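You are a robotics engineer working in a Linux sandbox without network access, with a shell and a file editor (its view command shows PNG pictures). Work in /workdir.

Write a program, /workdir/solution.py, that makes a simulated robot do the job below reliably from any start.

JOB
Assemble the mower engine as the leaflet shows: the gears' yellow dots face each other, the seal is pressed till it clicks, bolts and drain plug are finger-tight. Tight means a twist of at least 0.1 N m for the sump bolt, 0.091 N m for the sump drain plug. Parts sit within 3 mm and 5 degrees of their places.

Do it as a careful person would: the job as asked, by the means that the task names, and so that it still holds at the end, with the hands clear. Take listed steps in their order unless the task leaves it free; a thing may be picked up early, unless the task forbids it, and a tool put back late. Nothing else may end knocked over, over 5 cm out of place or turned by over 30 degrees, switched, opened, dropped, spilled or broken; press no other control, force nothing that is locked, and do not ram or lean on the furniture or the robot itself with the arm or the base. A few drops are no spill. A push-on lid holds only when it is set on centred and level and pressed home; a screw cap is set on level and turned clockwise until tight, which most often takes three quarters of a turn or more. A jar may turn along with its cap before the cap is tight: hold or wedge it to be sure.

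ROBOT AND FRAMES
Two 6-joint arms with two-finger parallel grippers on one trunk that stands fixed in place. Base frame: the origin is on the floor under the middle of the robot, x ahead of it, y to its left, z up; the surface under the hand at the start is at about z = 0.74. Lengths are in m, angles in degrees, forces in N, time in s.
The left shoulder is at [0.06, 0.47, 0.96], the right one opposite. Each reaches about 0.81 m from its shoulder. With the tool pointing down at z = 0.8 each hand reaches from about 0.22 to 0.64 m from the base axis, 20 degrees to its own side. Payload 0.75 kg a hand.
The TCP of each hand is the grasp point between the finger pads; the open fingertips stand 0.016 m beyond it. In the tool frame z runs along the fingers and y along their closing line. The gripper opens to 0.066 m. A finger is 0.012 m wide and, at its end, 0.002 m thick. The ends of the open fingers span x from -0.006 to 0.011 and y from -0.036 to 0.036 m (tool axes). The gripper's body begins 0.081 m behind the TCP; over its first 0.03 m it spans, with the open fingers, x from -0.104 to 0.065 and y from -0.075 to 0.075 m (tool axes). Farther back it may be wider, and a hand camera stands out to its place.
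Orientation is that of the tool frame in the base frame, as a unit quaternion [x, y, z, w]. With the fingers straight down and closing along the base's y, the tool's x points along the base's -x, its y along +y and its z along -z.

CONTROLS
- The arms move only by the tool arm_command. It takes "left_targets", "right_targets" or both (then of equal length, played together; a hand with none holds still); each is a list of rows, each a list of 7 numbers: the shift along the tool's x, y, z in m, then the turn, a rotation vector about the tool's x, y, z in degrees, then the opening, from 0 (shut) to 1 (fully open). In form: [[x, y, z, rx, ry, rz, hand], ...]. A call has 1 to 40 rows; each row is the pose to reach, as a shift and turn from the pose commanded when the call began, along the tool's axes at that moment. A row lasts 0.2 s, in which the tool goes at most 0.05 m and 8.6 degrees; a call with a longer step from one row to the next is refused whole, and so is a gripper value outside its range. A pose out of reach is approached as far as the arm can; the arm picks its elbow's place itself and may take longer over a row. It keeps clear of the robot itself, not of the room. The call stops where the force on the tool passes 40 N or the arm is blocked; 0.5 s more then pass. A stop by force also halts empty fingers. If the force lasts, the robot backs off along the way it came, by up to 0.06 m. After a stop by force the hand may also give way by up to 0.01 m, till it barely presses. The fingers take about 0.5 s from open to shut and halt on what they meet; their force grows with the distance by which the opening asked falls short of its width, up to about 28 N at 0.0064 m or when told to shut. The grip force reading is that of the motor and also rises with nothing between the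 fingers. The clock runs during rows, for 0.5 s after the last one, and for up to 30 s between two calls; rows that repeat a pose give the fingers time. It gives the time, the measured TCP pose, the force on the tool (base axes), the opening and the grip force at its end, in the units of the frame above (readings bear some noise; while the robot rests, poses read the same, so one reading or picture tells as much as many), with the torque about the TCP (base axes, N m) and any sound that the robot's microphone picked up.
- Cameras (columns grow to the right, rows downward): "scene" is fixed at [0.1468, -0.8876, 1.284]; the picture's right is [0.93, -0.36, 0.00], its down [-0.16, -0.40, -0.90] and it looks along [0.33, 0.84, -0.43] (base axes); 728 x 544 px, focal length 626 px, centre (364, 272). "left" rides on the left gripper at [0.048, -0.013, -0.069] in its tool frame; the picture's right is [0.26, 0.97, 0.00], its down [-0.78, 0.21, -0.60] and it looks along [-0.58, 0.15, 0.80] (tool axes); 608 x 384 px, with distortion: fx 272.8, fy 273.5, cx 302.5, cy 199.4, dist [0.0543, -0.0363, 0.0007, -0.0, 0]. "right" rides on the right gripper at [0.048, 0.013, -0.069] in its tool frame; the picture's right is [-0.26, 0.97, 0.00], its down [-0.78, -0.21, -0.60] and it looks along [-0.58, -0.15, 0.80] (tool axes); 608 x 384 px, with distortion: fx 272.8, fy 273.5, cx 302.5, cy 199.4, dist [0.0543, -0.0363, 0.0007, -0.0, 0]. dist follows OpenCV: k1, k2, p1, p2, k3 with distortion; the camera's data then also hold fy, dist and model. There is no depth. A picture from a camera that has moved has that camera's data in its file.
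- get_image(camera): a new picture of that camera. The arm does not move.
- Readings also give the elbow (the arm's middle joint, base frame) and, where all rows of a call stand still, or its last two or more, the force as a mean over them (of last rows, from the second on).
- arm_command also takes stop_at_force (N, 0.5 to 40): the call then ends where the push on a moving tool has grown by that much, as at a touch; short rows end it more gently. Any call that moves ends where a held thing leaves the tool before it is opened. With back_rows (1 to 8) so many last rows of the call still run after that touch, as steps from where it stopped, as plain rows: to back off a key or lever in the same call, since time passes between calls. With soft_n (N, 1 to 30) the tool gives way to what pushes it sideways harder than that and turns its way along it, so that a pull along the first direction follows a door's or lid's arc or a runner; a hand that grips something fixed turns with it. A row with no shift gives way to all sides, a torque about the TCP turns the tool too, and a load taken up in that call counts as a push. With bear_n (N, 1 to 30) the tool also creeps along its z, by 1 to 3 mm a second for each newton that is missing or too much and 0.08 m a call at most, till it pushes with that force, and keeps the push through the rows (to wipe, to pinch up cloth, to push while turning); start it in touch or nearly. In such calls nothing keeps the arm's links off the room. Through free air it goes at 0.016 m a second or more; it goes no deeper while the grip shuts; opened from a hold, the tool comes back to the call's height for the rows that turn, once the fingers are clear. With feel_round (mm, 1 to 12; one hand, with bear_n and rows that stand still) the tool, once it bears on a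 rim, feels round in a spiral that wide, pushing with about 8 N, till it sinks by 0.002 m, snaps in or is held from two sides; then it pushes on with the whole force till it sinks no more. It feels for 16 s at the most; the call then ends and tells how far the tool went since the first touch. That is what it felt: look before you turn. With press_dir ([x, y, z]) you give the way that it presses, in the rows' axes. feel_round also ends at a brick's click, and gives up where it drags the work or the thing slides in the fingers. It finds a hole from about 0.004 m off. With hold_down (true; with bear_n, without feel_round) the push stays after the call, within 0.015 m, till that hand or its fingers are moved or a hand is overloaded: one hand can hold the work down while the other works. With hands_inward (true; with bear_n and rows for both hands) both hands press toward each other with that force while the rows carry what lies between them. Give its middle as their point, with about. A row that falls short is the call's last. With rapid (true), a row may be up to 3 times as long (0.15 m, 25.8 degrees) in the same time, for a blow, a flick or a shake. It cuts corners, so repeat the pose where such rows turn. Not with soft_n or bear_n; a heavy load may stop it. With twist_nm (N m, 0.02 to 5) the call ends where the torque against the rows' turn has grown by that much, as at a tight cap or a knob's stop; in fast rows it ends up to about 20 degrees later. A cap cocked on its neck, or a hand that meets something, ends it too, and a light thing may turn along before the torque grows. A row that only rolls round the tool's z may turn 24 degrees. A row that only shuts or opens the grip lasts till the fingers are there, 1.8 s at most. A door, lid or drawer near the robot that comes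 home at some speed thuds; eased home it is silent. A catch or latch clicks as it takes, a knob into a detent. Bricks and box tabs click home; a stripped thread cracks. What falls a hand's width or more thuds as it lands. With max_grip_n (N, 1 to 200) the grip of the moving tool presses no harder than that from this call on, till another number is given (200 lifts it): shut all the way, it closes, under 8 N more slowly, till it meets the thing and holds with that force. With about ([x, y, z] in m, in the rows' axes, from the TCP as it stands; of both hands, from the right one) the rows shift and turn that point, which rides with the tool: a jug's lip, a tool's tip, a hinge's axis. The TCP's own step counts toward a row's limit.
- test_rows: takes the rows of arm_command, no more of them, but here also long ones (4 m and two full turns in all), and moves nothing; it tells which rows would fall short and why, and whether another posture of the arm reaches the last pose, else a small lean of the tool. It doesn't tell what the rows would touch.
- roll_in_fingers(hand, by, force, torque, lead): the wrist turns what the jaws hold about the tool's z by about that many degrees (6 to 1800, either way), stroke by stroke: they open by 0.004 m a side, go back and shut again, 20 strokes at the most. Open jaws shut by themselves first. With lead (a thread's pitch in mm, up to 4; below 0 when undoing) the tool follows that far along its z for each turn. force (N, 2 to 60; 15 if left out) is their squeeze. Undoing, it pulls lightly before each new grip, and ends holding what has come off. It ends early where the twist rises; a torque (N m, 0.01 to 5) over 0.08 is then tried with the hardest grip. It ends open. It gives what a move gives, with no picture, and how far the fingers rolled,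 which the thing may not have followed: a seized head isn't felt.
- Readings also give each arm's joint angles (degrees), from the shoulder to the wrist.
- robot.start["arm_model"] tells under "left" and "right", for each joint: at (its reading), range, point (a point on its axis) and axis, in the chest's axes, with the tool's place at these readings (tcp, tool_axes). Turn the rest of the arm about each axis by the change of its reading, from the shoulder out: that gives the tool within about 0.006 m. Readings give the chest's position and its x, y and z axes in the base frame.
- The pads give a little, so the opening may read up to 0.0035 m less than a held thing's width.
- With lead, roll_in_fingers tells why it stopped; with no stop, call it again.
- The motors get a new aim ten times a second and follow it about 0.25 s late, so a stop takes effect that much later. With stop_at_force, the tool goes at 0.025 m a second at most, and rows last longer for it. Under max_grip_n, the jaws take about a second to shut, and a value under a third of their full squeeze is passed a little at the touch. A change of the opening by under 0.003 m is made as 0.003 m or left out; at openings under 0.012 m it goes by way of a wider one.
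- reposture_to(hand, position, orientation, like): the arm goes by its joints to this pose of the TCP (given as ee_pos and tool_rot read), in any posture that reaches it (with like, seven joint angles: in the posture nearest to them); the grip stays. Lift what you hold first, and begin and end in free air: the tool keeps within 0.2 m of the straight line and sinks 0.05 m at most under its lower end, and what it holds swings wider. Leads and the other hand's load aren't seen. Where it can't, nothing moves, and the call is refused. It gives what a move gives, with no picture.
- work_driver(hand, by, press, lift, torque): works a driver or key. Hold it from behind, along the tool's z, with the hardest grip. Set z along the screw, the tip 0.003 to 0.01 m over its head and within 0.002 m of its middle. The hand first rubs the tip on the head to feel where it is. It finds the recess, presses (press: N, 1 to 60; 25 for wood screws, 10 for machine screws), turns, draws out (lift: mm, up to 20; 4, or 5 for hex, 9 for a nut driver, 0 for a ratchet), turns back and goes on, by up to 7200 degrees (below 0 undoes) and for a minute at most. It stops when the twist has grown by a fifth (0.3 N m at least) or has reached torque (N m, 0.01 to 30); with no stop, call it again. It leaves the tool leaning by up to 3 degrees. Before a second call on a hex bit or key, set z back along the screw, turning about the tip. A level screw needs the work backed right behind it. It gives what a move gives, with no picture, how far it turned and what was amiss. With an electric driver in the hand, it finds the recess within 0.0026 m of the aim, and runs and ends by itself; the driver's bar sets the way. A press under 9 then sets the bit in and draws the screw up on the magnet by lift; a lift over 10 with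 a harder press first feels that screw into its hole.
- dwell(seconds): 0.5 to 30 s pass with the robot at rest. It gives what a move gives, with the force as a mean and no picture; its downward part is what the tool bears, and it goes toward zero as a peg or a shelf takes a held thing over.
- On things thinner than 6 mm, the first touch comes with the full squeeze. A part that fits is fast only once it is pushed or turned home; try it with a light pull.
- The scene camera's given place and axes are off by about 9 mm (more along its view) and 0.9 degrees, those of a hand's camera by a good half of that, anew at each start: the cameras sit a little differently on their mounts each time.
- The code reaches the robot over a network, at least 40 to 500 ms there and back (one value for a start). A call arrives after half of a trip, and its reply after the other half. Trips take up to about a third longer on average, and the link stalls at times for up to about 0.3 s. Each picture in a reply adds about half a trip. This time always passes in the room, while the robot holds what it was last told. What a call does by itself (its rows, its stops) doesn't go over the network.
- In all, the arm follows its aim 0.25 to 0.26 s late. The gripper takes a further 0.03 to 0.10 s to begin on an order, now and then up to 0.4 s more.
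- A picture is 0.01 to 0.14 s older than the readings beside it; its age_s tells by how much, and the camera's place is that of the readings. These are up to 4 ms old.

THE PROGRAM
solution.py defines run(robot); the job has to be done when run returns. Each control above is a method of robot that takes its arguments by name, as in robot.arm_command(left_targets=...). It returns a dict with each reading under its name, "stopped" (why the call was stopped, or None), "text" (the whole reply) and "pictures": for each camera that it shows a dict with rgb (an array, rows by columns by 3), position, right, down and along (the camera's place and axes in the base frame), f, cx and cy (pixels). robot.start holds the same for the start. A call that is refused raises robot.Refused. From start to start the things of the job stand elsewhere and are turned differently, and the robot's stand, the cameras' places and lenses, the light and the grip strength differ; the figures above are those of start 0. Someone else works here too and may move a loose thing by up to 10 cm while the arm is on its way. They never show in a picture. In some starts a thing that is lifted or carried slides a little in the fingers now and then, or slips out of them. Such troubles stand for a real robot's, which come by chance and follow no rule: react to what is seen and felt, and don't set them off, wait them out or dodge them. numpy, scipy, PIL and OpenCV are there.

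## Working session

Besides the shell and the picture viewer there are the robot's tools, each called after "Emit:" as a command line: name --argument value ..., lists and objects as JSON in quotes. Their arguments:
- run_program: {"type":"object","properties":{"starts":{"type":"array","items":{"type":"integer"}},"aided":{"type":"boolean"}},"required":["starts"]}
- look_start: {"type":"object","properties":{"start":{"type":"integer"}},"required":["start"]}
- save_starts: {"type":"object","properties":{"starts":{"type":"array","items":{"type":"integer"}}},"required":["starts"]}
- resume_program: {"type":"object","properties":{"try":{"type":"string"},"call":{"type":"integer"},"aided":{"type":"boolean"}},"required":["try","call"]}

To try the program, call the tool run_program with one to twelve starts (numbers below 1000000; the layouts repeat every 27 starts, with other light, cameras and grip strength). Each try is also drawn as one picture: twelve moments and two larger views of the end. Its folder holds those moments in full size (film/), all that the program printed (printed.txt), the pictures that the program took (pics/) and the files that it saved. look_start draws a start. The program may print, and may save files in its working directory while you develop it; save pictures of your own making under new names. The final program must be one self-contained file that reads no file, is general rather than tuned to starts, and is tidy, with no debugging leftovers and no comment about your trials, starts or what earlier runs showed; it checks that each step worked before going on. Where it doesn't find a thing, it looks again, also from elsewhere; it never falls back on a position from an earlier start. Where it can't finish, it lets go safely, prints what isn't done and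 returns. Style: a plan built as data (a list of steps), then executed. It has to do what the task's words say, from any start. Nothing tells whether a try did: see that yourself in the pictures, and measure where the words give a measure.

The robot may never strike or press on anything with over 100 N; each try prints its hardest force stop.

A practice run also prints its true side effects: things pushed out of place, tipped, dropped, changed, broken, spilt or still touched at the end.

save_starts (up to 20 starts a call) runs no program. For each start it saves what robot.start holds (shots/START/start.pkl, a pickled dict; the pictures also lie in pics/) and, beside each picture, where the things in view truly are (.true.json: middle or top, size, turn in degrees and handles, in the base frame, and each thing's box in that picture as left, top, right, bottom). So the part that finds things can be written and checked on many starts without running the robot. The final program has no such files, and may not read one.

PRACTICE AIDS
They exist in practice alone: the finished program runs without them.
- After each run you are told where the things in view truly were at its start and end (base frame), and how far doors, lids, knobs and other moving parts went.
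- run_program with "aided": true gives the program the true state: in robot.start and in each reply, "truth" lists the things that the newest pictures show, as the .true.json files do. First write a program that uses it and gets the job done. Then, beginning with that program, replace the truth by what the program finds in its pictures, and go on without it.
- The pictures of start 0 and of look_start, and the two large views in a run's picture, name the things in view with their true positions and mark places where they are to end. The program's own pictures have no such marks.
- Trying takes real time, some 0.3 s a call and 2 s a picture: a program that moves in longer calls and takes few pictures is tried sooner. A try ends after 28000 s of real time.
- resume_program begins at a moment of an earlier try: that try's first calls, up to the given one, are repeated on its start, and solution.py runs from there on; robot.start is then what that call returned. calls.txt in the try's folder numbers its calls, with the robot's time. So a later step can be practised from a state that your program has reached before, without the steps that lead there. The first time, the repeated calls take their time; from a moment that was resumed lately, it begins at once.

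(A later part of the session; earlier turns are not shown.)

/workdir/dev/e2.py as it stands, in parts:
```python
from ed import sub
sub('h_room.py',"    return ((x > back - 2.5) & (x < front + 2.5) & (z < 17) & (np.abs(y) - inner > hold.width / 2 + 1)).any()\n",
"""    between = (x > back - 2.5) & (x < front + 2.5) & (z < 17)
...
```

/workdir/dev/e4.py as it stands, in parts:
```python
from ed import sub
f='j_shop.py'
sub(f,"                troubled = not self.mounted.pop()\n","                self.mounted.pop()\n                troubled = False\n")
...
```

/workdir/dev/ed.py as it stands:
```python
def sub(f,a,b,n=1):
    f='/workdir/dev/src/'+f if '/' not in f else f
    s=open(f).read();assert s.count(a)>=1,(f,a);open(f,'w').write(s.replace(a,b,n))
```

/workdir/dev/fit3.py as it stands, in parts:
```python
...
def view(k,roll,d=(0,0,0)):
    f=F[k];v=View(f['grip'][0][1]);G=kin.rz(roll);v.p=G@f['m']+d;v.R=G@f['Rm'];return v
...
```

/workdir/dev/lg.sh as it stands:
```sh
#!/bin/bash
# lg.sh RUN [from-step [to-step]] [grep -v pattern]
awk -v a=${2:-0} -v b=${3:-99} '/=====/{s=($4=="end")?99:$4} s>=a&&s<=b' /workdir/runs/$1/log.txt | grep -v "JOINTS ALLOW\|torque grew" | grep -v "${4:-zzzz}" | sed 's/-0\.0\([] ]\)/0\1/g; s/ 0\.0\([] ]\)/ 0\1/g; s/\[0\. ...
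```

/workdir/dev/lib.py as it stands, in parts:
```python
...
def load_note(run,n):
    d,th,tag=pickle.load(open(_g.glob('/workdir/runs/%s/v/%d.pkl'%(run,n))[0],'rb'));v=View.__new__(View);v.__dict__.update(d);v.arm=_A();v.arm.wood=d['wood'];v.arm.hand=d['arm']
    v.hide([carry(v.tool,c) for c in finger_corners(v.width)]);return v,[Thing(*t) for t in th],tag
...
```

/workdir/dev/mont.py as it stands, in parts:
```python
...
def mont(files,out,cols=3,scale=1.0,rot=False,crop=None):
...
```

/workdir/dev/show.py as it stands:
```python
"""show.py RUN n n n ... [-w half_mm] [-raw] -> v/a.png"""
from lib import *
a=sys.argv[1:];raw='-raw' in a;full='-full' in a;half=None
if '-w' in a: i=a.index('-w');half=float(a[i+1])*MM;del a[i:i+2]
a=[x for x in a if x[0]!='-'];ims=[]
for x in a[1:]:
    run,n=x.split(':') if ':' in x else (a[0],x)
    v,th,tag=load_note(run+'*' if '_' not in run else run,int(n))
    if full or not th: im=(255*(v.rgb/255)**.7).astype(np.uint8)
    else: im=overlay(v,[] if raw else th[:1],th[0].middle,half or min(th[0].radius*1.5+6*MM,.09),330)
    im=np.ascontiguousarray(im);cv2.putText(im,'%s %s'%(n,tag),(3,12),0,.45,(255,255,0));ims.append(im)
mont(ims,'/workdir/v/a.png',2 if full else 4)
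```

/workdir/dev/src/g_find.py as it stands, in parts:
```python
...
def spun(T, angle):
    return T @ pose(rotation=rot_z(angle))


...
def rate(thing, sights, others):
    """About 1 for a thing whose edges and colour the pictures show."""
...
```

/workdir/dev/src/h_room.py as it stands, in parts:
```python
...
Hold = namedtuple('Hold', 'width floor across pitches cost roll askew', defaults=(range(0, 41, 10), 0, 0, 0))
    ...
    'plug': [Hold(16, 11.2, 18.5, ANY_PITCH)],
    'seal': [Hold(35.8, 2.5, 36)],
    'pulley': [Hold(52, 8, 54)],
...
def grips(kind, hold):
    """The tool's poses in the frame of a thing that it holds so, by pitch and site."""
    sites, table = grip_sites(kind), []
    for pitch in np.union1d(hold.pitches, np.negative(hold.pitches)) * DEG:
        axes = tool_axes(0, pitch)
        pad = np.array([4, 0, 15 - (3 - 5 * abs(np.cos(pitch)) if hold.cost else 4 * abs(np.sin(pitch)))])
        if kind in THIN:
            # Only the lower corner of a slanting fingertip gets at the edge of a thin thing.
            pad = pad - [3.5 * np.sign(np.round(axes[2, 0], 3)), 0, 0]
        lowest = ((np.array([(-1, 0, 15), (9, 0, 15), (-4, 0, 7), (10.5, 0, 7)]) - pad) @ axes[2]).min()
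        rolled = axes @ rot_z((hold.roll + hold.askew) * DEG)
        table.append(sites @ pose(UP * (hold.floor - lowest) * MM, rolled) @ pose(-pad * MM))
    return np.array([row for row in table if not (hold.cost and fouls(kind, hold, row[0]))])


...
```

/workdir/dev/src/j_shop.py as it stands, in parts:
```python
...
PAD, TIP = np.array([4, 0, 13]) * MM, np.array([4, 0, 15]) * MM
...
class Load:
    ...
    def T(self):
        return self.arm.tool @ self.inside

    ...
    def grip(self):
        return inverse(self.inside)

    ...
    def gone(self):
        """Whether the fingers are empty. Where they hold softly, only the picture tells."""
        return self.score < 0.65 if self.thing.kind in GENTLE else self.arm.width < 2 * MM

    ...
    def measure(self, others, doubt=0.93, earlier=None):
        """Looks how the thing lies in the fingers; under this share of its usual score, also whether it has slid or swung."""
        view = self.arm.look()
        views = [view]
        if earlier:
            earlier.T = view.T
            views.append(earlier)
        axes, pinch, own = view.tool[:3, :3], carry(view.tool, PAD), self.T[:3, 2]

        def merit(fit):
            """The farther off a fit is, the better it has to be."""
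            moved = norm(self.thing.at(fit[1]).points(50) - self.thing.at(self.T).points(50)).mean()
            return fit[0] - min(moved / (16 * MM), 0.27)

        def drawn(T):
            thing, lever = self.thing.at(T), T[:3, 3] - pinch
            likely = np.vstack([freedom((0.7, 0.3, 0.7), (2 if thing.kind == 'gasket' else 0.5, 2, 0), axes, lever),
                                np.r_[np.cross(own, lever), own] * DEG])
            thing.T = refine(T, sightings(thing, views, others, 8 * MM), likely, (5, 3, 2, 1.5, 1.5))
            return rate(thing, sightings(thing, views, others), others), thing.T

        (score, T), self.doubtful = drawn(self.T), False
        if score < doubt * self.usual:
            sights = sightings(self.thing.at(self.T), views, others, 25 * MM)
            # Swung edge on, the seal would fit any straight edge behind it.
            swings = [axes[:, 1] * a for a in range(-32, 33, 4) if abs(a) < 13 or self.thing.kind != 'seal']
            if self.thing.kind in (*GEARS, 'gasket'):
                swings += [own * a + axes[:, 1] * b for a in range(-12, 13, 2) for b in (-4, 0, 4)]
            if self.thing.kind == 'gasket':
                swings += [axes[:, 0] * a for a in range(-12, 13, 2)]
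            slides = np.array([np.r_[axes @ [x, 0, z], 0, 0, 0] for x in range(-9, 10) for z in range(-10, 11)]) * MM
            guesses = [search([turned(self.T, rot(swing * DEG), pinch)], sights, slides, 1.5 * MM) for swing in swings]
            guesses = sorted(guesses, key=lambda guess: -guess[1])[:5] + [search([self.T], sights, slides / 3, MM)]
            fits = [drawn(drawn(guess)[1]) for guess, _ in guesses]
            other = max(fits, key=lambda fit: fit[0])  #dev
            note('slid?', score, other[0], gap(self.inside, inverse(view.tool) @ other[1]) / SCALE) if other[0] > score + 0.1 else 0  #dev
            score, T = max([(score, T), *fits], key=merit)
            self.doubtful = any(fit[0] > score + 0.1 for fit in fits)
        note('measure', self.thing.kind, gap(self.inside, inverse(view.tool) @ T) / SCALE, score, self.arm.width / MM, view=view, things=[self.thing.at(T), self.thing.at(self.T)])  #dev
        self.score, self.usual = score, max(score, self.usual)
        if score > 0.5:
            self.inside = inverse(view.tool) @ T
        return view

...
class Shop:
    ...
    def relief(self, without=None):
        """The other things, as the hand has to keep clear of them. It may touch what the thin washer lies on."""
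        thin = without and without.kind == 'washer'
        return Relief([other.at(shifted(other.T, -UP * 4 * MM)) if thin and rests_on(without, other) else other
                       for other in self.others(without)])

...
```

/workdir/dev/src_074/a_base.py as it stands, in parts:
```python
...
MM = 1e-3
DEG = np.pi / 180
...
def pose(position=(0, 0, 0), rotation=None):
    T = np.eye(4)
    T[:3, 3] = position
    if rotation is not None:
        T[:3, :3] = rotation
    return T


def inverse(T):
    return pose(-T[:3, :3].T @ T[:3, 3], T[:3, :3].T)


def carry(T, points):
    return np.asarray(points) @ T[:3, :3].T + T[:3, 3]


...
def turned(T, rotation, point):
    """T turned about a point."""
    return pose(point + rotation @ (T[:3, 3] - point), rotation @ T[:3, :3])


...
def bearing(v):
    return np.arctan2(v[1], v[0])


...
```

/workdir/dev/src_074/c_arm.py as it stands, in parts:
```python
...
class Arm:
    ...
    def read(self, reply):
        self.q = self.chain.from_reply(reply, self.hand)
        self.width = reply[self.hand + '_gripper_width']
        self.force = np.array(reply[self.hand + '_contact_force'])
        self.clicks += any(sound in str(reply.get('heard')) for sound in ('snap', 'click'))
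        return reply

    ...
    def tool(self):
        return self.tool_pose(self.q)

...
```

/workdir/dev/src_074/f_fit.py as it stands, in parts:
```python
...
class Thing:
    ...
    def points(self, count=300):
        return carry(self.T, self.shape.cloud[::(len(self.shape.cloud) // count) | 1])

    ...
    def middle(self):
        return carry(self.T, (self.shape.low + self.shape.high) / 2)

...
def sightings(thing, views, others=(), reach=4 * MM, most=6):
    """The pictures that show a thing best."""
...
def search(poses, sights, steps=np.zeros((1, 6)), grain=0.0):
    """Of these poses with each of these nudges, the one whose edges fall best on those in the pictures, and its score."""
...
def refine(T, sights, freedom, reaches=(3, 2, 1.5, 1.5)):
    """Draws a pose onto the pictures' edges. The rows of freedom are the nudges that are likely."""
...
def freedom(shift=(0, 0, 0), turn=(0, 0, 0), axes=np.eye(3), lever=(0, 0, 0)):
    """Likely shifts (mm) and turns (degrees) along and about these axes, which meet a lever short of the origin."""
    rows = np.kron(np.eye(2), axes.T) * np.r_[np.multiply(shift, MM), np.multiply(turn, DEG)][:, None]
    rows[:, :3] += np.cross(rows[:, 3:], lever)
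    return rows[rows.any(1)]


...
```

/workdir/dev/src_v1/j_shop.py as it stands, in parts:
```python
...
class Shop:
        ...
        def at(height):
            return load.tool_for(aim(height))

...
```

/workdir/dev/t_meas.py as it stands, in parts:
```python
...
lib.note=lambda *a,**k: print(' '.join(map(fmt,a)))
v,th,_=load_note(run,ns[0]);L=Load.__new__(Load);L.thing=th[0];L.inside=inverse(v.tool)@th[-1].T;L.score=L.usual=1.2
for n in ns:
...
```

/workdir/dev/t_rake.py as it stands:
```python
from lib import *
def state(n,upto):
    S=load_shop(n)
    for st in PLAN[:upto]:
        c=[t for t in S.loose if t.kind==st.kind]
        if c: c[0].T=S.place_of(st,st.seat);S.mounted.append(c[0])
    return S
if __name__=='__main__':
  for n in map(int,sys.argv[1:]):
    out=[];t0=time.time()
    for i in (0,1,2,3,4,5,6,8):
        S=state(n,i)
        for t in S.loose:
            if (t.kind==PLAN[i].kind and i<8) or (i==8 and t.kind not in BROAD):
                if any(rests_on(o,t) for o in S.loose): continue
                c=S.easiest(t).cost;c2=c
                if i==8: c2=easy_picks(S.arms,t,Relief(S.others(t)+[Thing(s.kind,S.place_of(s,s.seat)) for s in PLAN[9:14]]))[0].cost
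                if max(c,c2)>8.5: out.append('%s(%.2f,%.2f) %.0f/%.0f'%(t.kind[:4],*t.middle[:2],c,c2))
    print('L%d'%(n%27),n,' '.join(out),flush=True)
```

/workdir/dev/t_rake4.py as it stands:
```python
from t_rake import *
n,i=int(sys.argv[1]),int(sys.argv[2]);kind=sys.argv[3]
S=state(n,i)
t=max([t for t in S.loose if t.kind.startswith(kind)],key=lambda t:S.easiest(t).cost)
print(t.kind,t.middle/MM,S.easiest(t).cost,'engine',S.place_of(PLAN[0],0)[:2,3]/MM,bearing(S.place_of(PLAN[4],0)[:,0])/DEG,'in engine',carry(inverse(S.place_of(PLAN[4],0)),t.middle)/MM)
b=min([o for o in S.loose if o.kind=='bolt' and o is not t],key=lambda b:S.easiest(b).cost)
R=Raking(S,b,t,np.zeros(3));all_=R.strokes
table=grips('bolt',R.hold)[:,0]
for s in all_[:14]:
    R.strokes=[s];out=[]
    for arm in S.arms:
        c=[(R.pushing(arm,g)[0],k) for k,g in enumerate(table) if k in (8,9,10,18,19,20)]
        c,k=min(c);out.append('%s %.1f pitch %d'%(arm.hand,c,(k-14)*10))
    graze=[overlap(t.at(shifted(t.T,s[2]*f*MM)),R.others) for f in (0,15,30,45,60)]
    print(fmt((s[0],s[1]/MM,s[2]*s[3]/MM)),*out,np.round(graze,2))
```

Emit:
run_program --starts '[128,47,108,0]'

```text
start 128: the program ran to its end; ended at 152 s after 80 calls; force stops 0; side effects: none; picture: runs/075_start128/film.png
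truly, at the start (base frame, m): timing gear middle [0.278, 0.084, 0.747], turned 60.0 degrees; camshaft middle [0.535, -0.142, 0.778], turned -161.0 degrees; governor gear middle [0.38, -0.005, 0.749], turned 179.0 degrees; governor sleeve middle [0.257, -0.024, 0.749], turned -42.0 degrees; thrust washer middle [0.451, -0.262, 0.741], turned -79.0 degrees; ball bearing middle [0.323, -0.231, 0.746], turned -90.0 degrees; dowel pin middle [0.45, 0.081, 0.75], turned -59.0 degrees; dowel pin middle [0.566, 0.217, 0.75], turned -103.0 degrees; sump gasket middle [0.334, 0.506, 0.755], turned -76.0 degrees; sump cover middle [0.559, 0.491, 0.76], turned -58.0 degrees; drive pulley middle [0.29, -0.11, 0.751], turned 64.0 degrees; oil seal middle [0.575, 0.031, 0.744], turned -25.0 degrees; sump drain plug middle [0.555, 0.145, 0.75], turned 62.0 degrees; sump bolt middle [0.286, 0.173, 0.746], turned 128.0 degrees; sump bolt middle [0.368, 0.056, 0.746], turned -156.0 degrees; sump bolt middle [0.387, -0.247, 0.747], turned 134.0 degrees
truly, at the end (base frame, m): timing gear middle [0.278, 0.084, 0.747], turned 60.0 degrees; camshaft middle [0.535, -0.142, 0.778], turned -161.0 degrees; governor gear middle [0.38, -0.005, 0.749], turned 179.0 degrees; governor sleeve middle [0.257, -0.024, 0.749], turned -42.0 degrees; thrust washer middle [0.451, -0.262, 0.741], turned -79.0 degrees; ball bearing middle [0.323, -0.231, 0.746], turned -90.0 degrees; dowel pin middle [0.45, 0.081, 0.75], turned -59.0 degrees; sump gasket middle [0.334, 0.506, 0.755], turned -76.0 degrees; sump cover middle [0.559, 0.491, 0.76], turned -58.0 degrees; drive pulley middle [0.29, -0.11, 0.751], turned 64.0 degrees; oil seal middle [0.395, 0.235, 0.858], turned -59.0 degrees; sump drain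 plug middle [0.555, 0.145, 0.75], turned 62.0 degrees; sump bolt middle [0.286, 0.173, 0.746], turned 128.0 degrees; sump bolt middle [0.278, 0.365, 0.746], turned -105.0 degrees; sump bolt middle [0.387, -0.247, 0.747], turned 134.0 degrees; sump bolt middle [0.536, 0.096, 0.747], turned 12.0 degrees

start 47: the program ran to its end; ended at 142 s after 84 calls; force stops 0; side effects: none; picture: runs/075_start47/film.png
truly, at the start (base frame, m): timing gear middle [0.278, 0.084, 0.747], turned 60.0 degrees; camshaft middle [0.535, -0.142, 0.778], turned -161.0 degrees; governor gear middle [0.38, -0.005, 0.749], turned 179.0 degrees; governor sleeve middle [0.257, -0.024, 0.749], turned -42.0 degrees; thrust washer middle [0.451, -0.262, 0.741], turned -79.0 degrees; ball bearing middle [0.323, -0.231, 0.746], turned -90.0 degrees; dowel pin middle [0.45, 0.081, 0.75], turned -59.0 degrees; sump gasket middle [0.334, 0.506, 0.755], turned -76.0 degrees; sump cover middle [0.559, 0.491, 0.76], turned -58.0 degrees; drive pulley middle [0.29, -0.11, 0.751], turned 64.0 degrees; oil seal middle [0.575, 0.031, 0.744], turned -25.0 degrees; sump drain plug middle [0.555, 0.145, 0.75], turned 62.0 degrees; sump bolt middle [0.286, 0.173, 0.746], turned 128.0 degrees; sump bolt middle [0.368, 0.056, 0.746], turned -156.0 degrees; sump bolt middle [0.387, -0.247, 0.747], turned 134.0 degrees; sump bolt middle [0.536, 0.096, 0.747], turned 12.0 degrees
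truly, at the end (base frame, m): timing gear middle [0.278, 0.084, 0.747], turned 60.0 degrees; camshaft middle [0.535, -0.142, 0.778], turned -161.0 degrees; governor gear middle [0.38, -0.005, 0.749], turned 179.0 degrees; governor sleeve middle [0.257, -0.024, 0.749], turned -42.0 degrees; thrust washer middle [0.451, -0.262, 0.741], turned -79.0 degrees; ball bearing middle [0.323, -0.231, 0.746], turned -90.0 degrees; dowel pin middle [0.45, 0.081, 0.75], turned -59.0 degrees; dowel pin middle [0.568, 0.269, 0.75], turned -104.0 degrees; sump gasket middle [0.334, 0.506, 0.755], turned -76.0 degrees; sump cover middle [0.559, 0.491, 0.76], turned -58.0 degrees; drive pulley middle [0.29, -0.11, 0.751], turned 64.0 degrees; oil seal middle [0.396, 0.235, 0.858], turned -20.0 degrees; sump drain plug middle [0.555, 0.145, 0.75], turned 62.0 degrees; sump bolt middle [0.286, 0.173, 0.746], turned 128.0 degrees; sump bolt middle [0.36, 0.366, 0.746], turned -104.0 degrees; sump bolt middle [0.387, -0.247, 0.747], turned 134.0 degrees

start 108: the program ran to its end; ended at 479 s after 119 calls; force stops 0; side effects: en seal is still touched; picture: runs/075_start108/film.png
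truly, at the start (base frame, m): timing gear middle [0.321, -0.13, 0.747], turned 56.0 degrees; camshaft middle [0.602, -0.078, 0.778], turned 105.0 degrees; governor gear middle [0.34, -0.286, 0.749], turned 102.0 degrees; governor sleeve middle [0.499, -0.419, 0.749], turned 20.0 degrees; thrust washer middle [0.413, -0.201, 0.741], turned 61.0 degrees; ball bearing middle [0.447, -0.086, 0.746], turned 23.0 degrees; dowel pin middle [0.307, -0.367, 0.75], turned 51.0 degrees; dowel pin middle [0.368, -0.217, 0.75], turned 77.0 degrees; sump gasket middle [0.399, 0.309, 0.755], turned -119.0 degrees; sump cover middle [0.642, 0.371, 0.76], turned 68.0 degrees; drive pulley middle [0.741, -0.351, 0.751], turned -69.0 degrees; oil seal middle [0.436, -0.17, 0.744], turned 70.0 degrees; sump drain plug middle [0.391, -0.393, 0.75], turned 127.0 degrees; sump bolt middle [0.679, -0.244, 0.746], turned -24.0 degrees; sump bolt middle [0.322, -0.012, 0.746], turned -134.0 degrees; sump bolt middle [0.65, -0.324, 0.747], turned 106.0 degrees
truly, at the end (base frame, m): timing gear middle [0.346, -0.186, 0.747], turned 59.0 degrees; camshaft middle [0.41, -0.271, 0.778], turned 136.0 degrees; governor gear middle [0.34, -0.286, 0.749], turned 102.0 degrees; governor sleeve middle [0.499, -0.419, 0.749], turned 20.0 degrees; thrust washer middle [0.413, -0.201, 0.741], turned 61.0 degrees; ball bearing middle [0.447, -0.086, 0.746], turned 23.0 degrees; dowel pin middle [0.307, -0.367, 0.75], turned 51.0 degrees; dowel pin middle [0.368, -0.217, 0.75], turned 77.0 degrees; sump gasket middle [0.399, 0.309, 0.755], turned -119.0 degrees; sump cover middle [0.642, 0.371, 0.76], turned 68.0 degrees; drive pulley middle [0.741, -0.351, 0.751], turned -69.0 degrees; oil seal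 middle [0.435, -0.169, 0.772], turned 70.0 degrees; sump drain plug middle [0.391, -0.393, 0.75], turned 127.0 degrees; sump bolt middle [0.679, -0.244, 0.746], turned -24.0 degrees; sump bolt middle [0.322, -0.012, 0.746], turned -134.0 degrees; sump bolt middle [0.65, -0.324, 0.747], turned 106.0 degrees

start 0: the program ran to its end; ended at 553 s after 176 calls; force stops 0; side effects: none; picture: runs/075_start0/film.png
truly, at the start (base frame, m): timing gear middle [0.321, -0.13, 0.747], turned 56.0 degrees; camshaft middle [0.602, -0.079, 0.778], turned 105.0 degrees; governor gear middle [0.34, -0.286, 0.749], turned 101.0 degrees; governor sleeve middle [0.498, -0.42, 0.749], turned 20.0 degrees; thrust washer middle [0.413, -0.202, 0.741], turned 61.0 degrees; ball bearing middle [0.447, -0.086, 0.746], turned 23.0 degrees; dowel pin middle [0.307, -0.367, 0.75], turned 51.0 degrees; dowel pin middle [0.368, -0.218, 0.75], turned 77.0 degrees; sump gasket middle [0.4, 0.309, 0.755], turned -119.0 degrees; sump cover middle [0.642, 0.371, 0.76], turned 68.0 degrees; drive pulley middle [0.741, -0.351, 0.751], turned -69.0 degrees; oil seal middle [0.436, -0.171, 0.744], turned 70.0 degrees; sump drain plug middle [0.39, -0.393, 0.75], turned 127.0 degrees; sump bolt middle [0.679, -0.244, 0.746], turned -24.0 degrees; sump bolt middle [0.322, -0.012, 0.746], turned -134.0 degrees; sump bolt middle [0.65, -0.324, 0.747], turned 106.0 degrees
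truly, at the end (base frame, m): timing gear middle [0.321, -0.13, 0.747], turned 56.0 degrees; camshaft middle [0.41, -0.271, 0.778], turned 136.0 degrees; governor gear middle [0.34, -0.286, 0.749], turned 101.0 degrees; governor sleeve middle [0.498, -0.42, 0.749], turned 20.0 degrees; thrust washer middle [0.413, -0.202, 0.741], turned 61.0 degrees; ball bearing middle [0.447, -0.086, 0.746], turned 23.0 degrees; dowel pin middle [0.307, -0.367, 0.75], turned 51.0 degrees; dowel pin middle [0.368, -0.218, 0.75], turned 77.0 degrees; sump gasket middle [0.4, 0.309, 0.755], turned -119.0 degrees; sump cover middle [0.642, 0.371, 0.76], turned 68.0 degrees; drive pulley middle [0.741, -0.351, 0.751], turned -69.0 degrees; oil seal middle [0.445, 0.085, 0.816], turned -38.0 degrees; sump drain plug middle [0.39, -0.393, 0.75], turned 127.0 degrees; sump bolt middle [0.679, -0.244, 0.746], turned -24.0 degrees; sump bolt middle [0.322, -0.012, 0.746], turned -134.0 degrees; sump bolt middle [0.65, -0.324, 0.747], turned 106.0 degrees
```

```bash
cd /workdir; for s in 128 47 108 0; do echo "## $s"; W=190 dev/lg.sh 075_start$s 0 9 'haul\|bear \|stock\|recognise\|at grip'; done
```

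```text
## 128
4 ===== 0 room
4 rake with 9.91 now inf left 9.43 H(40.3,0,0)
11 shut 11.80 32.80 [-0.3 0 -1.4 -17.7 -0.2 -3.2]
13 measure bolt [0.4 0.3 -0.3 0 0.7 0] 0.98 11.80 #3
16 measure bolt [0 -0.1 -0.1 0 0.1 0] 1.08 11.80 #4
16 stroke of 6.59 [565.1 198.7 741.6] [0 58.0 0] 56.49 26.00
19 behind [-0.2 -0.5 -0.5 -0.2 0 0] [-0.2 -0.7 1.2] #5
22 raked [4.2 1.8 0.7 0.1 0 0] [6.6 -3.2 -3.1] #6
24 measure bolt [-0.1 -0.1 -0.4 0.2 0.6 0] 1.10 11.80 #7
38 sought [566.8 261.6 750.0] (dowel [569.3 263.6 750.1] 0.00 0.99) #8
42 measure bolt [0.2 0.1 -0.4 0.3 0 0] 1.11 11.80 #9
44 down [0.2 -0.2 0.7 -0.1 -0.1 -0.1]
47 left (dowel [449.9 75.9 750.1] 0.00) (dowel [569.3 263.6 750.1] 5.80)
47 ===== 1 seal
47 pick seal left 5.59 H(2.5,0,0) 30.00
62 shut 32.30 1.60 [1.0 0 0.1 0.1 0.7 0.1]
64 slid? 0.60 0.78 [-2.4 0.2 2.3 -0.1 -0.8 -0.1]
64 measure seal [-2.4 0.2 2.3 -0.1 -0.8 -0.1] 0.78 32.10 #12
67 slid? 0.77 0.89 [-2.0 0.2 5.4 0.3 -1.6 -0.2]
67 measure seal [0.6 -0.2 -0.7 0.2 0.6 0] 0.77 32.10 #13
74 over mouth [-0.8 -0.2 -2.5 0.1 0.3 -0.3]
75 dipped -8.51 [0.2 -1.5 0 -0.6 -1.0 -0.8] [0.3 0.4 1.4]
76 measure seal [0.1 0 0.1 -0.1 -0.2 0] 0.27 31.70 #14
80 on #15
## 47
4 ===== 0 room
4 rake with 9.91 now inf left 9.27 H(40.3,0,0)
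14 shut 11.90 30.40 [0.3 0.1 -0.3 -11.8 0.2 -2.1]
16 measure bolt [0.1 -0.1 -0.9 -0.2 0.5 0] 1.12 11.90 #3
19 measure bolt [0.3 0 -1.1 0.1 2.1 0] 1.01 11.90 #4
19 stroke of 6.59 [565.5 196.9 741.7] [0 58.0 0] 58.59 26.00
24 behind [-0.2 1.0 0 0.3 0.2 -0.2] [5.0 -2.4 1.5] #5
27 raked [5.5 2.2 0 0 0 -0.1] [6.1 -2.6 -2.6] #6
29 measure bolt [-0.3 -0.1 0 -0.5 0.1 -0.1] 0.96 11.90 #7
41 sought [567.2 259.7 750.2] (dowel [569.6 261.6 749.9] 0.00 0.92) #8
44 slid? 1.04 1.17 [-0.4 0.2 3.0 -1.1 -4.5 -0.1]
44 measure bolt [-0.4 0.2 3.0 -1.1 -4.5 -0.1] 1.17 11.90 #9
47 down [-1.7 0.6 0.3 0.1 0.2 -0.2]
50 left (dowel [450.5 74.3 750.2] 0.00) (dowel [569.6 261.6 749.9] 5.94)
50 ===== 1 seal
50 pick seal left 5.72 H(2.5,0,0) 30.00
62 shut 31.40 1.20 [1.4 0 2.3 -0.1 -0.7 -0.2]
64 slid? 0.47 0.79 [-6.4 0.7 8.3 -0.4 -7.5 -0.7]
64 measure seal [-2.8 -0.6 0.7 0.4 0.2 0.3] 0.74 31.40 #12
67 measure seal [0.1 -0.1 0.1 0 0.3 0] 0.85 31.40 #13
72 over mouth [-0.7 0.5 -4.0 0.3 0.1 0]
73 dipped -10.82 [1.4 -1.5 0 -1.0 -1.5 -0.2] [-1.2 1.3 1.3]
74 measure seal [0 0.5 -0.6 0.2 -1.0 -0.2] 0.99 34.30 #14
80 seated 0.90 [-0.7 0.4 0 -0.2 -0.1 -0.3] [1.2 -1.2 0.7]
84 on #15
## 108
4 ===== 0 room
4 hemmed in (bolt [591.0 12.9 746.2] inf)
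4 rake with 38.93 now inf right 44.41 H(40.3,0,0)
14 shut 13.30 33.20 [-1.2 0 -0.7 0.1 0.1 0.1]
65 measure camshaft [0.5 0.1 1.0 -0.5 -0.3 -0.7] 1.12 13.30 #3
68 measure camshaft [-0.2 -0.1 0.1 -0.1 -0.3 -0.2] 1.11 13.30 #4
72 down [-1.3 0 -0.4 -0.2 0.4 0]
76 hemmed in (bolt [591.0 12.9 746.2] 11.12)
91 shut 5.60 32.90 [-1.1 0 1.4 -1.0 0 0.6]
93 measure bolt [0.7 -0.3 0.1 0.3 0.8 0] 1.00 5.60 #8
96 measure bolt [0 0 0.1 0.1 0.1 0] 1.26 5.60 #9
99 down [0.7 0.7 1.6 0 -0.2 0.4]
103 left (dowel [305.2 -369.8 750.3] 0.00) (dowel [368.0 -221.5 750.2] 0.00)
103 ===== 1 seal
103 pick seal right 3.14 H(2.5,0,0) 0.00
117 shut 31.10 1.50 [0.7 0 -0.6 0 0.7 -0.4]
119 measure seal [0.3 0 0.3 0 1.2 0] 0.61 31.10 #13
119 FAIL rkdir/dev/lib.py", line 150, in fix_test
## 0
4 ===== 0 room
4 hemmed in (bolt [591.5 12.8 746.6] 16.56)
4 rake with 36.26 now 16.56 right 42.93 H(40.3,0,0)
14 shut 13.40 28.30 [1.2 0 -0.7 0 0.1 0]
71 measure camshaft [0 -0.1 0.2 -0.3 0.1 -0.7] 1.19 13.40 #3
74 measure camshaft [-0.1 0 0 0 -0.1 -0.1] 1.27 13.40 #4
76 down [0.1 0.3 -0.7 0.1 0.1 -0.1]
80 hemmed in (bolt [591.5 12.8 746.6] 11.23)
102 shut 5.60 27.80 [0.9 0 0.8 -0.7 0.7 0.4]
104 measure bolt [-0.3 -0.1 -0.2 0 -0.1 0] 1.03 5.60 #8
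107 measure bolt [0 0 -0.1 -0.2 1.5 0] 1.16 5.60 #9
110 down [-1.0 0.4 -0.2 0 -0.1 0.1]
114 left (dowel [305.7 -370.1 750.1] 0.00) (dowel [368.6 -221.7 750.1] 0.00)
114 ===== 1 seal
114 pick seal right 3.15 H(2.5,0,0) 0.00
124 shut 31.40 1.70 [-0.5 0 -0.2 0 0.1 0.1]
126 measure seal [0.2 0.2 0.7 0 2.6 -0.1] 0.77 31.40 #13
129 measure seal [-0.3 0.3 0.5 -0.2 -1.2 0] 0.80 31.40 #14
132 down [1.0 -1.5 0.8 -0.3 -0.2 0]
136 pick seal left 0.11 H(2.5,0,0) 0.00
154 shut 31.40 1.90 [-0.4 0 0.7 0 -0.4 -0.2]
156 slid? 0.72 0.88 [-0.3 -0.2 3.0 0.2 -1.7 0]
156 measure seal [-0.2 0 0.4 0 -1.6 0] 0.72 31.40 #18
159 slid? 0.61 0.79 [-0.3 -0.1 3.1 0 0.4 0.1]
159 measure seal [-0.3 -0.1 3.1 0 0.4 0.1] 0.79 31.40 #19
162 over mouth [-0.2 0.3 -2.8 0.2 0.2 0.7]
163 dipped -4.74 [0.4 -0.1 0 -0.2 -0.3 0.7] [1.4 -1.9 1.7]
164 measure seal [-0.1 0 0.1 0.1 -1.9 0] 0.78 31.40 #20
172 seated 3.58 [-0.5 0.8 0 0.1 0.5 1.1] [-0.7 1.3 7.6]
176 on #21
```

```bash
cd /workdir/dev; export OMP_NUM_THREADS=1; python show.py x 075_start108:13 075_start0:13 075_start0:18 075_start0:19 075_start0:20 075_start47:12 075_start47:13 075_start47:14 075_start128:12 075_start128:13 075_start128:14 075_start128:15 -w 28
```

```text
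(no output)
```

View /workdir/v/a.png

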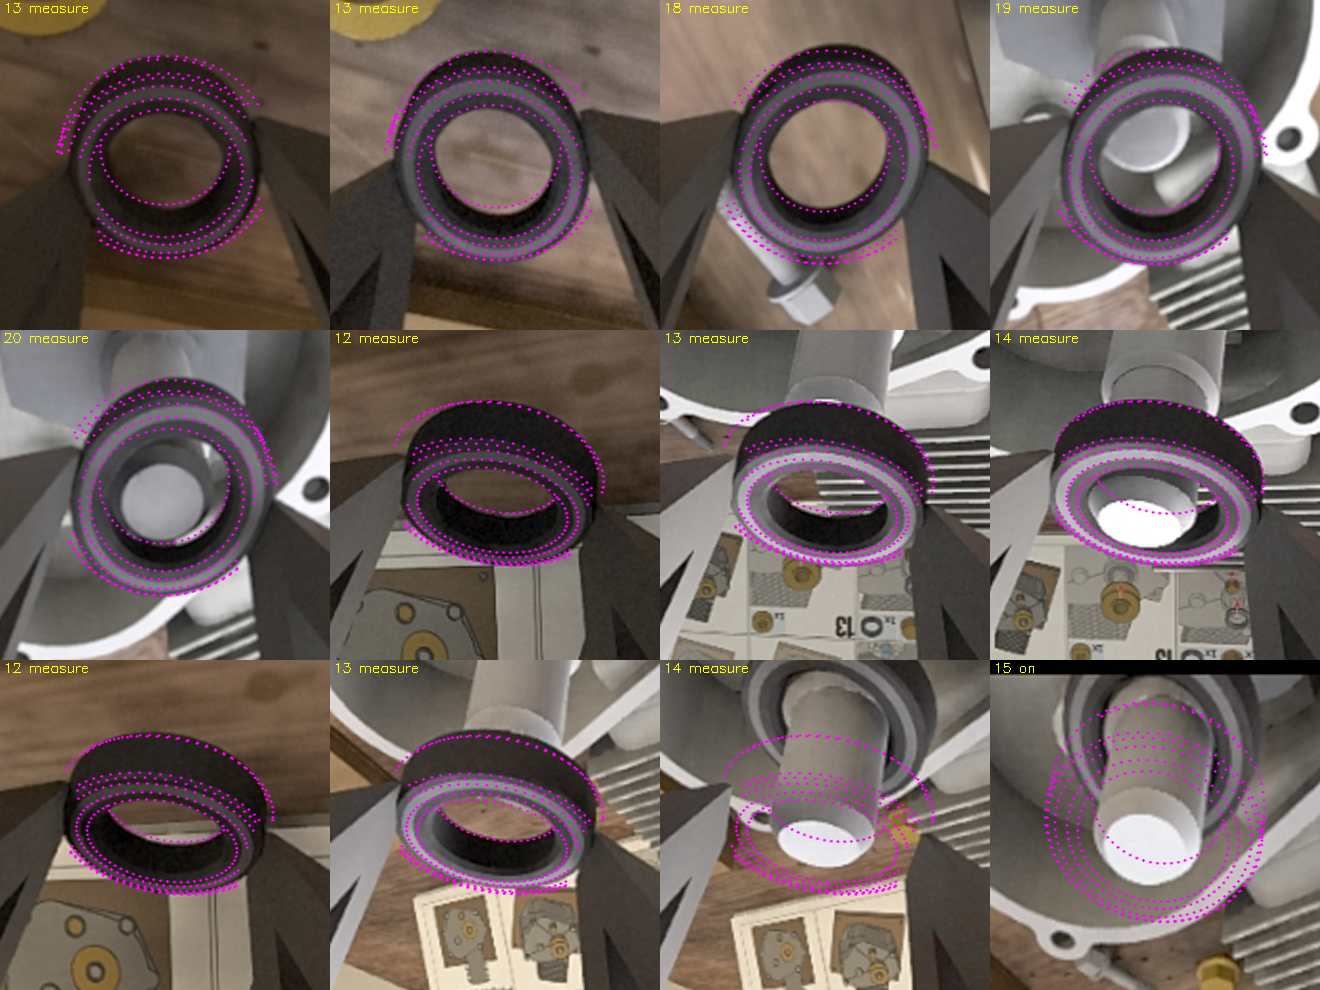

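```bash
cd /workdir/dev; export OMP_NUM_THREADS=1; sed -n 1,75p src/a_base.py | grep -A7 "^def inverse\|^def nudged\|^def gap\|^def turned"; sed -n 96,150p src/e_shapes.py; grep -n "'seal'" src/e_shapes.py; python - <<'E'
from lib import *
for run,n in (('075_start108',13),('075_start0',13),('075_start0',18),('075_start0',19),('075_start47',13),('075_start47',14),('075_start128',13),('074_start92524',169),('074_start646535',172)):
    v,th,_=load_note(run,n);T=th[0].T;T=spun(T,bearing((inverse(T)@v.tool)[:,1])-90*DEG);R=[]
    for sy in np.arange(.86,1.01,.02):
        for sx in np.arange(.98,1.09,.02):
            t=Thing('seal',T@np.diag([sx,sy,1,1]));t.T=refine(t.T,sightings(t,[v],[],8*MM),freedom((.7,.5,.7),(.5,2,0),v.tool[:3,:3]),(5,3,2,1.5,1.5));R.append((round(rate(t,sightings(t,[v]),[]),2),round(sx,2),round(sy,2)))
    print(run,n,round(v.width/MM,1),[tuple(map(float,r)) for r in sorted(R)[::-1][:4]],[float(r[0]) for r in R if r[1:]==(1,1)])
E
```

```text
def inverse(T):
    return pose(-T[:3, :3].T @ T[:3, 3], T[:3, :3].T)


def carry(T, points):
    return np.asarray(points) @ T[:3, :3].T + T[:3, 3]


--
def nudged(T, step):
    """T moved by step[:3] and turned about its own origin by step[3:], in base axes."""
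    def done(self):
        """Drops the edges that other pieces have buried."""
        points, outward = self.edges[:, :3], self.edges[:, 6:]
        beside = points + 0.9 * np.sign(norm(outward[:, :2]))[:, None] * unit(outward * [1, 1, 0]) - 0.4 * UP
        flush = (outward[:, 2] > 0) & (outward[:, 2] < 0.75) & (np.abs(self.heights(beside)[1] - points[:, 2]) < 0.05)
        concave = self.heights(points - 0.9 * outward * [1, 1, 0])[1] > points[:, 2] + 0.4
        self.edges = self.edges[~(flush & ~concave) & ~self.holds(points + outward)]
        solid = self.top > self.bottom
        corners = np.vstack([np.c_[self.grid[solid], face[solid]] for face in (self.top, self.bottom)])
        self.low, self.high = corners.min(0) * MM, corners.max(0) * MM
        solid[1::2] = solid[:, 1::2] = False
        layers = np.linspace(1, 0, 2 if self.reach > 50 else int((self.high - self.low)[2] / (1.5 * MM)) + 2)
        self.cloud = np.vstack([np.c_[self.grid[solid], (self.bottom + t * (self.top - self.bottom))[solid]] for t in layers]) * MM
        flat = (solid & (cv2.morphologyEx(self.top, cv2.MORPH_GRADIENT, np.ones((5, 5))) < 1.5)).nonzero()
        self.faces = np.c_[self.grid[flat], self.top[flat]][::1 + len(flat[0]) // 200] * MM
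        del self.grid
        return self

    def cells(self, points):
        return tuple(np.clip((points[..., k] + self.reach) / self.CELL + 0.5, 0, len(self.top) - 1).astype(int) for k in (0, 1))

    def heights(self, points):
        cells = self.cells(points)
        return self.bottom[cells], self.top[cells]

    def holds(self, points):
        bottom, top = self.heights(points)
        return (points[..., 2] > bottom) & (points[..., 2] < top)

    def blocks(self, points, eye):
        """Which of these points the solid hides from the eye; all in metres, in its own frame."""
        way = unit(eye - points) + 1e-9
        near, far = (self.low - points) / way, (self.high - points) / way
        enter = np.maximum(np.minimum(near, far).max(1), 0)
        leave = np.minimum(np.maximum(near, far).min(1), norm(eye - points))
        hidden = leave > enter
        if hidden.any():
            count = int(np.clip((leave - enter).max() / (1.2 * MM), 4, 60))
            steps = enter[hidden, None] + (leave - enter)[hidden, None] * (np.arange(count) + 0.5) / count
            hidden[hidden] = self.holds((points[hidden, None] + way[hidden, None] * steps[..., None]) / MM).any(1)
        return hidden

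    def silhouette(self, eye):
        """The bounds of a flat shape as the eye sees them: its lower edges where its sides face that way."""
        averted = ((eye / MM - self.edges[:, :3])[:, :2] * self.edges[:, 6:8]).sum(1) < 0
        return np.c_[self.edges[:, :2], self.edges[:, 2] * averted] * MM, self.edges[:, 3:6]

    def outline(self, eye):
        """The edges and contours that the eye sees: points and directions, in metres."""
        centre, radius, z, out, up = self.walls[:, :2], *self.walls[:, 2:].T
        to_eye = eye[:2] / MM - centre
        cosine = (out * radius - up * (eye[2] / MM - z)) / (out * norm(to_eye) + 1e-9)
        edges = [self.edges]
        for side in (-1, 1):
            a = bearing(to_eye.T) + side * np.arccos(np.clip(cosine, -1, 1))
265:        'seal': Shape(19).lathe([(11.3, 0), (17, 0), (17.9, 1), (17.9, 7.5), (17.5, 8), (12.5, 8), (11.3, 5)])
075_start108 13 31.1 [(0.79, 1.06, 0.88), (0.78, 1.04, 0.9), (0.78, 1.02, 0.88), (0.78, 1.0, 0.86)] [0.59]
075_start0 13 31.4 [(0.96, 1.04, 0.88), (0.96, 1.02, 0.88), (0.96, 0.98, 0.86), (0.95, 1.06, 0.92)] [0.77]
075_start0 18 31.4 [(0.97, 1.0, 0.9), (0.97, 1.0, 0.88), (0.97, 0.98, 0.9), (0.95, 1.02, 0.88)] [0.73]
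075_start0 19 31.4 [(0.94, 1.06, 0.92), (0.92, 1.02, 0.9), (0.91, 1.02, 0.92), (0.91, 1.0, 0.88)] [0.79]
075_start47 13 31.4 [(0.99, 1.08, 0.88), (0.99, 1.06, 0.88), (0.99, 1.04, 0.88), (0.99, 1.02, 0.88)] [0.87]
075_start47 14 34.3 [(1.0, 1.08, 0.98), (0.99, 1.06, 0.98), (0.99, 1.04, 0.98), (0.99, 1.04, 0.96)] [0.96]
075_start128 13 32.1 [(0.99, 1.04, 0.92), (0.99, 1.02, 0.9), (0.98, 1.04, 0.9), (0.98, 1.02, 0.92)] [0.76]
074_start92524 169 32.4 [(0.81, 1.08, 0.88), (0.81, 1.08, 0.86), (0.8, 0.98, 0.88), (0.8, 0.98, 0.86)] [0.71]
074_start646535 172 33.3 [(1.0, 1.04, 0.98), (1.0, 1.0, 0.94), (1.0, 0.98, 0.94), (1.0, 0.98, 0.92)] [0.95]
```

```bash
cd /workdir/dev; export OMP_NUM_THREADS=1; python - <<'E'
from ed import sub
sub('j_shop.py',"""        axes, pinch, own = view.tool[:3, :3], carry(view.tool, PAD), self.T[:3, 2]
""","""        axes, pinch, own = view.tool[:3, :3], carry(view.tool, PAD), self.T[:3, 2]
        squash = (self.thing.kind == 'seal') * np.clip(1 - self.arm.width / (self.hold.width * MM), 0, 0.5)
        oval = pose(rotation=np.eye(3) - squash * np.outer(self.grip[:3, 1], self.grip[:3, 1]))
        held = self.T @ oval
""")
sub('j_shop.py',"self.thing.at(fit[1]).points(50) - self.thing.at(self.T).points(50)","self.thing.at(fit[1]).points(50) - self.thing.at(held).points(50)")
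sub('j_shop.py',"drawn(self.T), False","drawn(held), False")
sub('j_shop.py',"sights = sightings(self.thing.at(self.T), views, others, 25 * MM)","sights = sightings(self.thing.at(held), views, others, 25 * MM)")
sub('j_shop.py',"search([turned(self.T, rot(swing * DEG), pinch)]","search([turned(held, rot(swing * DEG), pinch)]")
sub('j_shop.py',"[search([self.T], sights, slides / 3, MM)]","[search([held], sights, slides / 3, MM)]")
sub('j_shop.py',"            self.inside = inverse(view.tool) @ T\n","            self.inside = inverse(view.tool) @ T @ np.linalg.inv(oval)\n")
sub('j_shop.py',"return self.score < 0.65 if","return self.score < 0.62 if")
sub('h_room.py',"        if kind in THIN:\n            # Only the lower","        if kind in (*THIN, 'seal'):\n            # Only the lower")
sub('h_room.py',"'seal': [Hold(35.8, 2.5, 36)]","'seal': [Hold(35.8, 1.8, 36)]")
E
sed -i 's/L.score=L.usual=1.2/L.score=L.usual=1.2;L.hold=HOLDS[th[0].kind][0]/' t_meas.py
for a in "075_start108 13" "075_start0 18 19 20" "075_start47 12 13 14" "075_start128 12 13 14" "074_start646535 158 159 160" "074_start646535 164 165 166" "074_start646535 171 172 173 174" "074_start92524 168 169 170" "071_start8952 239 240 241"; do echo $a; python t_meas.py $a | grep -v "s$"; done
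```

```text
075_start108 13
measure seal [0.2 0.0 0.2 0.1 0.6 0.4] 0.78 31.10
075_start0 18 19 20
measure seal [1.1 0.1 0.2 -0.2 0.3 -0.0] 0.97 31.40
measure seal [-0.0 -0.0 0.1 0.0 0.1 0.3] 0.90 31.40
measure seal [0.0 -0.0 -0.0 0.1 0.1 0.4] 0.91 31.40
075_start47 12 13 14
slid? 0.46 0.87 [-1.6 -0.3 -1.7 -0.1 1.0 -0.1]
measure seal [-1.6 -0.3 -1.7 -0.1 1.0 -0.1] 0.87 31.40
measure seal [-0.1 -0.0 0.1 0.0 -0.2 0.0] 0.94 31.40
measure seal [0.1 -0.1 -0.6 0.4 -0.5 0.1] 0.97 34.30
075_start128 12 13 14
measure seal [-0.5 -0.2 -1.1 -0.3 0.4 -0.0] 0.88 32.10
measure seal [0.8 -0.1 0.4 0.3 0.6 0.2] 0.95 32.10
slid? 0.25 0.39 [8.5 -0.0 11.2 0.4 -7.1 0.3]
measure seal [-0.3 -0.2 -0.2 0.1 0.3 -0.0] 0.25 31.70
074_start646535 158 159 160
measure seal [-0.8 -0.4 -0.3 -0.1 1.2 -0.1] 0.87 32.90
slid? 0.27 0.38 [-4.8 0.3 -5.0 -0.2 13.7 0.3]
measure seal [0.0 0.0 -0.2 0.0 0.3 -0.0] 0.27 32.50
slid? 0.28 0.39 [-4.3 0.2 -5.8 -0.2 14.0 0.3]
measure seal [-0.0 -0.0 -0.1 0.0 0.8 0.0] 0.28 32.50
074_start646535 164 165 166
measure seal [0.5 -0.2 0.2 -0.0 0.4 0.1] 0.92 33.30
slid? 0.17 0.30 [6.7 0.0 -9.8 -0.0 12.8 -0.0]
measure seal [0.4 0.0 0.1 -0.0 0.8 -0.0] 0.17 32.90
slid? 0.18 0.29 [6.5 0.1 -9.9 0.2 13.2 0.0]
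measure seal [0.4 0.1 0.1 -0.0 0.6 -0.0] 0.18 32.90
074_start646535 171 172 173 174
measure seal [0.4 -0.2 0.1 -0.1 0.4 -0.0] 0.93 33.30
measure seal [-0.5 0.0 1.1 -0.0 -0.8 -0.1] 1.00 33.30
slid? 0.31 0.52 [-10.5 -0.2 6.0 0.1 -11.1 0.2]
measure seal [-0.2 -0.1 0.0 0.0 0.2 0.0] 0.31 32.90
slid? 0.08 0.37 [-11.0 -0.3 -10.2 -0.3 -12.0 0.6]
measure seal [-11.0 -0.3 -10.2 -0.3 -12.0 0.6] 0.37 32.90
074_start92524 168 169 170
measure seal [-1.1 0.1 -0.0 -0.4 -0.1 -0.1] 1.02 32.40
measure seal [-0.0 -0.0 0.1 0.1 0.1 0.2] 0.97 32.40
measure seal [0.5 0.1 -0.9 0.2 0.6 -0.0] 0.90 35.10
071_start8952 239 240 241
measure seal [0.1 0.2 0.2 -0.2 0.2 -0.1] 0.93 32.00
slid? 0.80 0.95 [0.8 -0.1 2.0 -0.2 0.6 -0.1]
measure seal [1.1 -0.0 1.5 -0.4 0.9 -0.2] 0.94 32.20
slid? 0.14 0.31 [-7.2 0.0 -8.3 0.0 14.0 -0.2]
measure seal [0.1 -0.2 -0.2 0.1 0.6 -0.0] 0.14 34.80
```

```bash
cd /workdir/dev; export OMP_NUM_THREADS=1; python -c "
print([(n,n%27) for n in map(int,open('/workdir/data/sequence.txt').read().split())][16:50])"; time python t_rake4.py 44 8 bolt; python - <<'E'
from t_rake import *
S=state(44,0)
R=S.relief();h=R.maps[...,0]
im=cv2.applyColorMap(np.clip((h-BENCH)/.15*255,0,255).astype(np.uint8),cv2.COLORMAP_JET)[...,::-1].copy();im[h==0]=255
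im=np.ascontiguousarray(im[100:800,400:1400][::-1,::-1])
for t in S.things:
    x,y=t.middle[:2];cv2.putText(im,t.kind,(int(999-((y+.8)*1000-400)),int(699-((x-.1)*1000-100))),0,.45,(0,0,0))
    print(t.kind,(t.middle*1000).round(),end=';')
mont([im],'/workdir/v/a.png',1)
E
```

```text
[(164540, 2), (796728, 12), (127329, 24), (365273, 17), (4810, 4), (124532, 8), (215586, 18), (700034, 5), (544061, 11), (506032, 25), (652532, 23), (267083, 26), (554883, 6), (287377, 16), (74668, 13), (593517, 3), (291253, 4), (687773, 2), (592903, 10), (332247, 12), (314143, 25), (514478, 20), (769258, 1), (409450, 22), (241280, 8), (145751, 5), (235778, 14), (549528, 24), (276048, 0), (26290, 19), (671663, 11), (564755, 23), (789352, 7), (19665, 9)]
bolt [622.87  68.45 746.33] inf engine [447.86  89.47] 1.0062260224662893 in engine [174.61 -24.09   5.91]
(14.48 [611.6 70.7 742.0] [15.0 -56.0 0.0]) left inf pitch -60 right inf pitch -60 [0.02 0.   0.   0.   0.  ]
(14.89 [611.0 37.8 742.0] [15.0 56.0 0.0]) left inf pitch -60 right inf pitch -60 [0.02 0.11 0.   0.   0.  ]
(18.45 [615.7 78.2 742.0] [-0.0 -58.0 0.0]) left inf pitch -60 right inf pitch -60 [0.02 0.   0.   0.15 0.15]
(18.48 [607.1 64.3 742.0] [15.0 -56.0 0.0]) left inf pitch -60 right inf pitch -60 [0.02 0.   0.   0.   0.  ]
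(18.48 [621.4 88.8 742.0] [15.0 -56.0 0.0]) left 40.3 pitch 40 right inf pitch -60 [0.02 0.   0.   0.   0.  ]
(18.89 [617.1 37.2 742.0] [15.0 56.0 0.0]) left inf pitch -60 right inf pitch -60 [0.02 0.11 0.   0.   0.  ]
(18.89 [605.5 40.3 742.0] [15.0 56.0 0.0]) left inf pitch -60 right inf pitch -60 [0.02 0.11 0.   0.   0.  ]
(21.25 [626.6 95.8 742.0] [-15.0 -56.0 0.0]) left 41.5 pitch 50 right inf pitch -60 [0.02 0.   0.02 0.18 0.13]
(22.37 [606.7 39.6 742.0] [29.0 50.2 0.0]) left inf pitch -60 right inf pitch -60 [0.02 0.   0.   0.   0.  ]
(22.41 [637.7 93.3 742.0] [-29.0 -50.2 0.0]) left 37.6 pitch 60 right inf pitch -60 [0.02 0.   0.01 0.19 0.21]
(22.45 [609.7 67.2 742.0] [-0.0 -58.0 0.0]) left inf pitch -60 right inf pitch -60 [0.02 0.   0.   0.15 0.15]
(22.45 [624.9 94.2 742.0] [-0.0 -58.0 0.0]) left 40.9 pitch 40 right inf pitch -60 [0.02 0.   0.   0.15 0.15]
(25.25 [615.3 77.0 742.0] [-15.0 -56.0 0.0]) left inf pitch -60 right inf pitch -60 [0.02 0.   0.02 0.18 0.13]
(25.25 [633.1 97.1 742.0] [-15.0 -56.0 0.0]) left 37.7 pitch 60 right inf pitch -60 [0.02 0.   0.02 0.18 0.13]
crankcase [484.  67. 813.];leaflet [765.  -9. 869.];cover [745. 385. 760.];gasket [457. 331. 755.];camshaft [ 571. -364.  778.];pulley [ 436. -145.  752.];bearing [ 353. -211.  746.];washer [ 319. -136.  741.];sleeve [ 398. -320.  749.];timing gear [423. -77. 747.];seal [597.   2. 744.];governor gear [ 449. -224.  750.];plug [ 626. -247.  750.];rack [ 546. -226.  756.];gasket stand [459. 327. 747.];washer stand [ 442. -330.  746.];bolt [436. 198. 747.];bolt [340. -64. 747.];bolt [ 390. -380.  747.];bolt [623.  68. 746.];dowel [ 423. -280.  750.];dowel [ 312. -314.  750.];
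real	0m10.174s
user	0m9.731s
sys	0m0.298s
```

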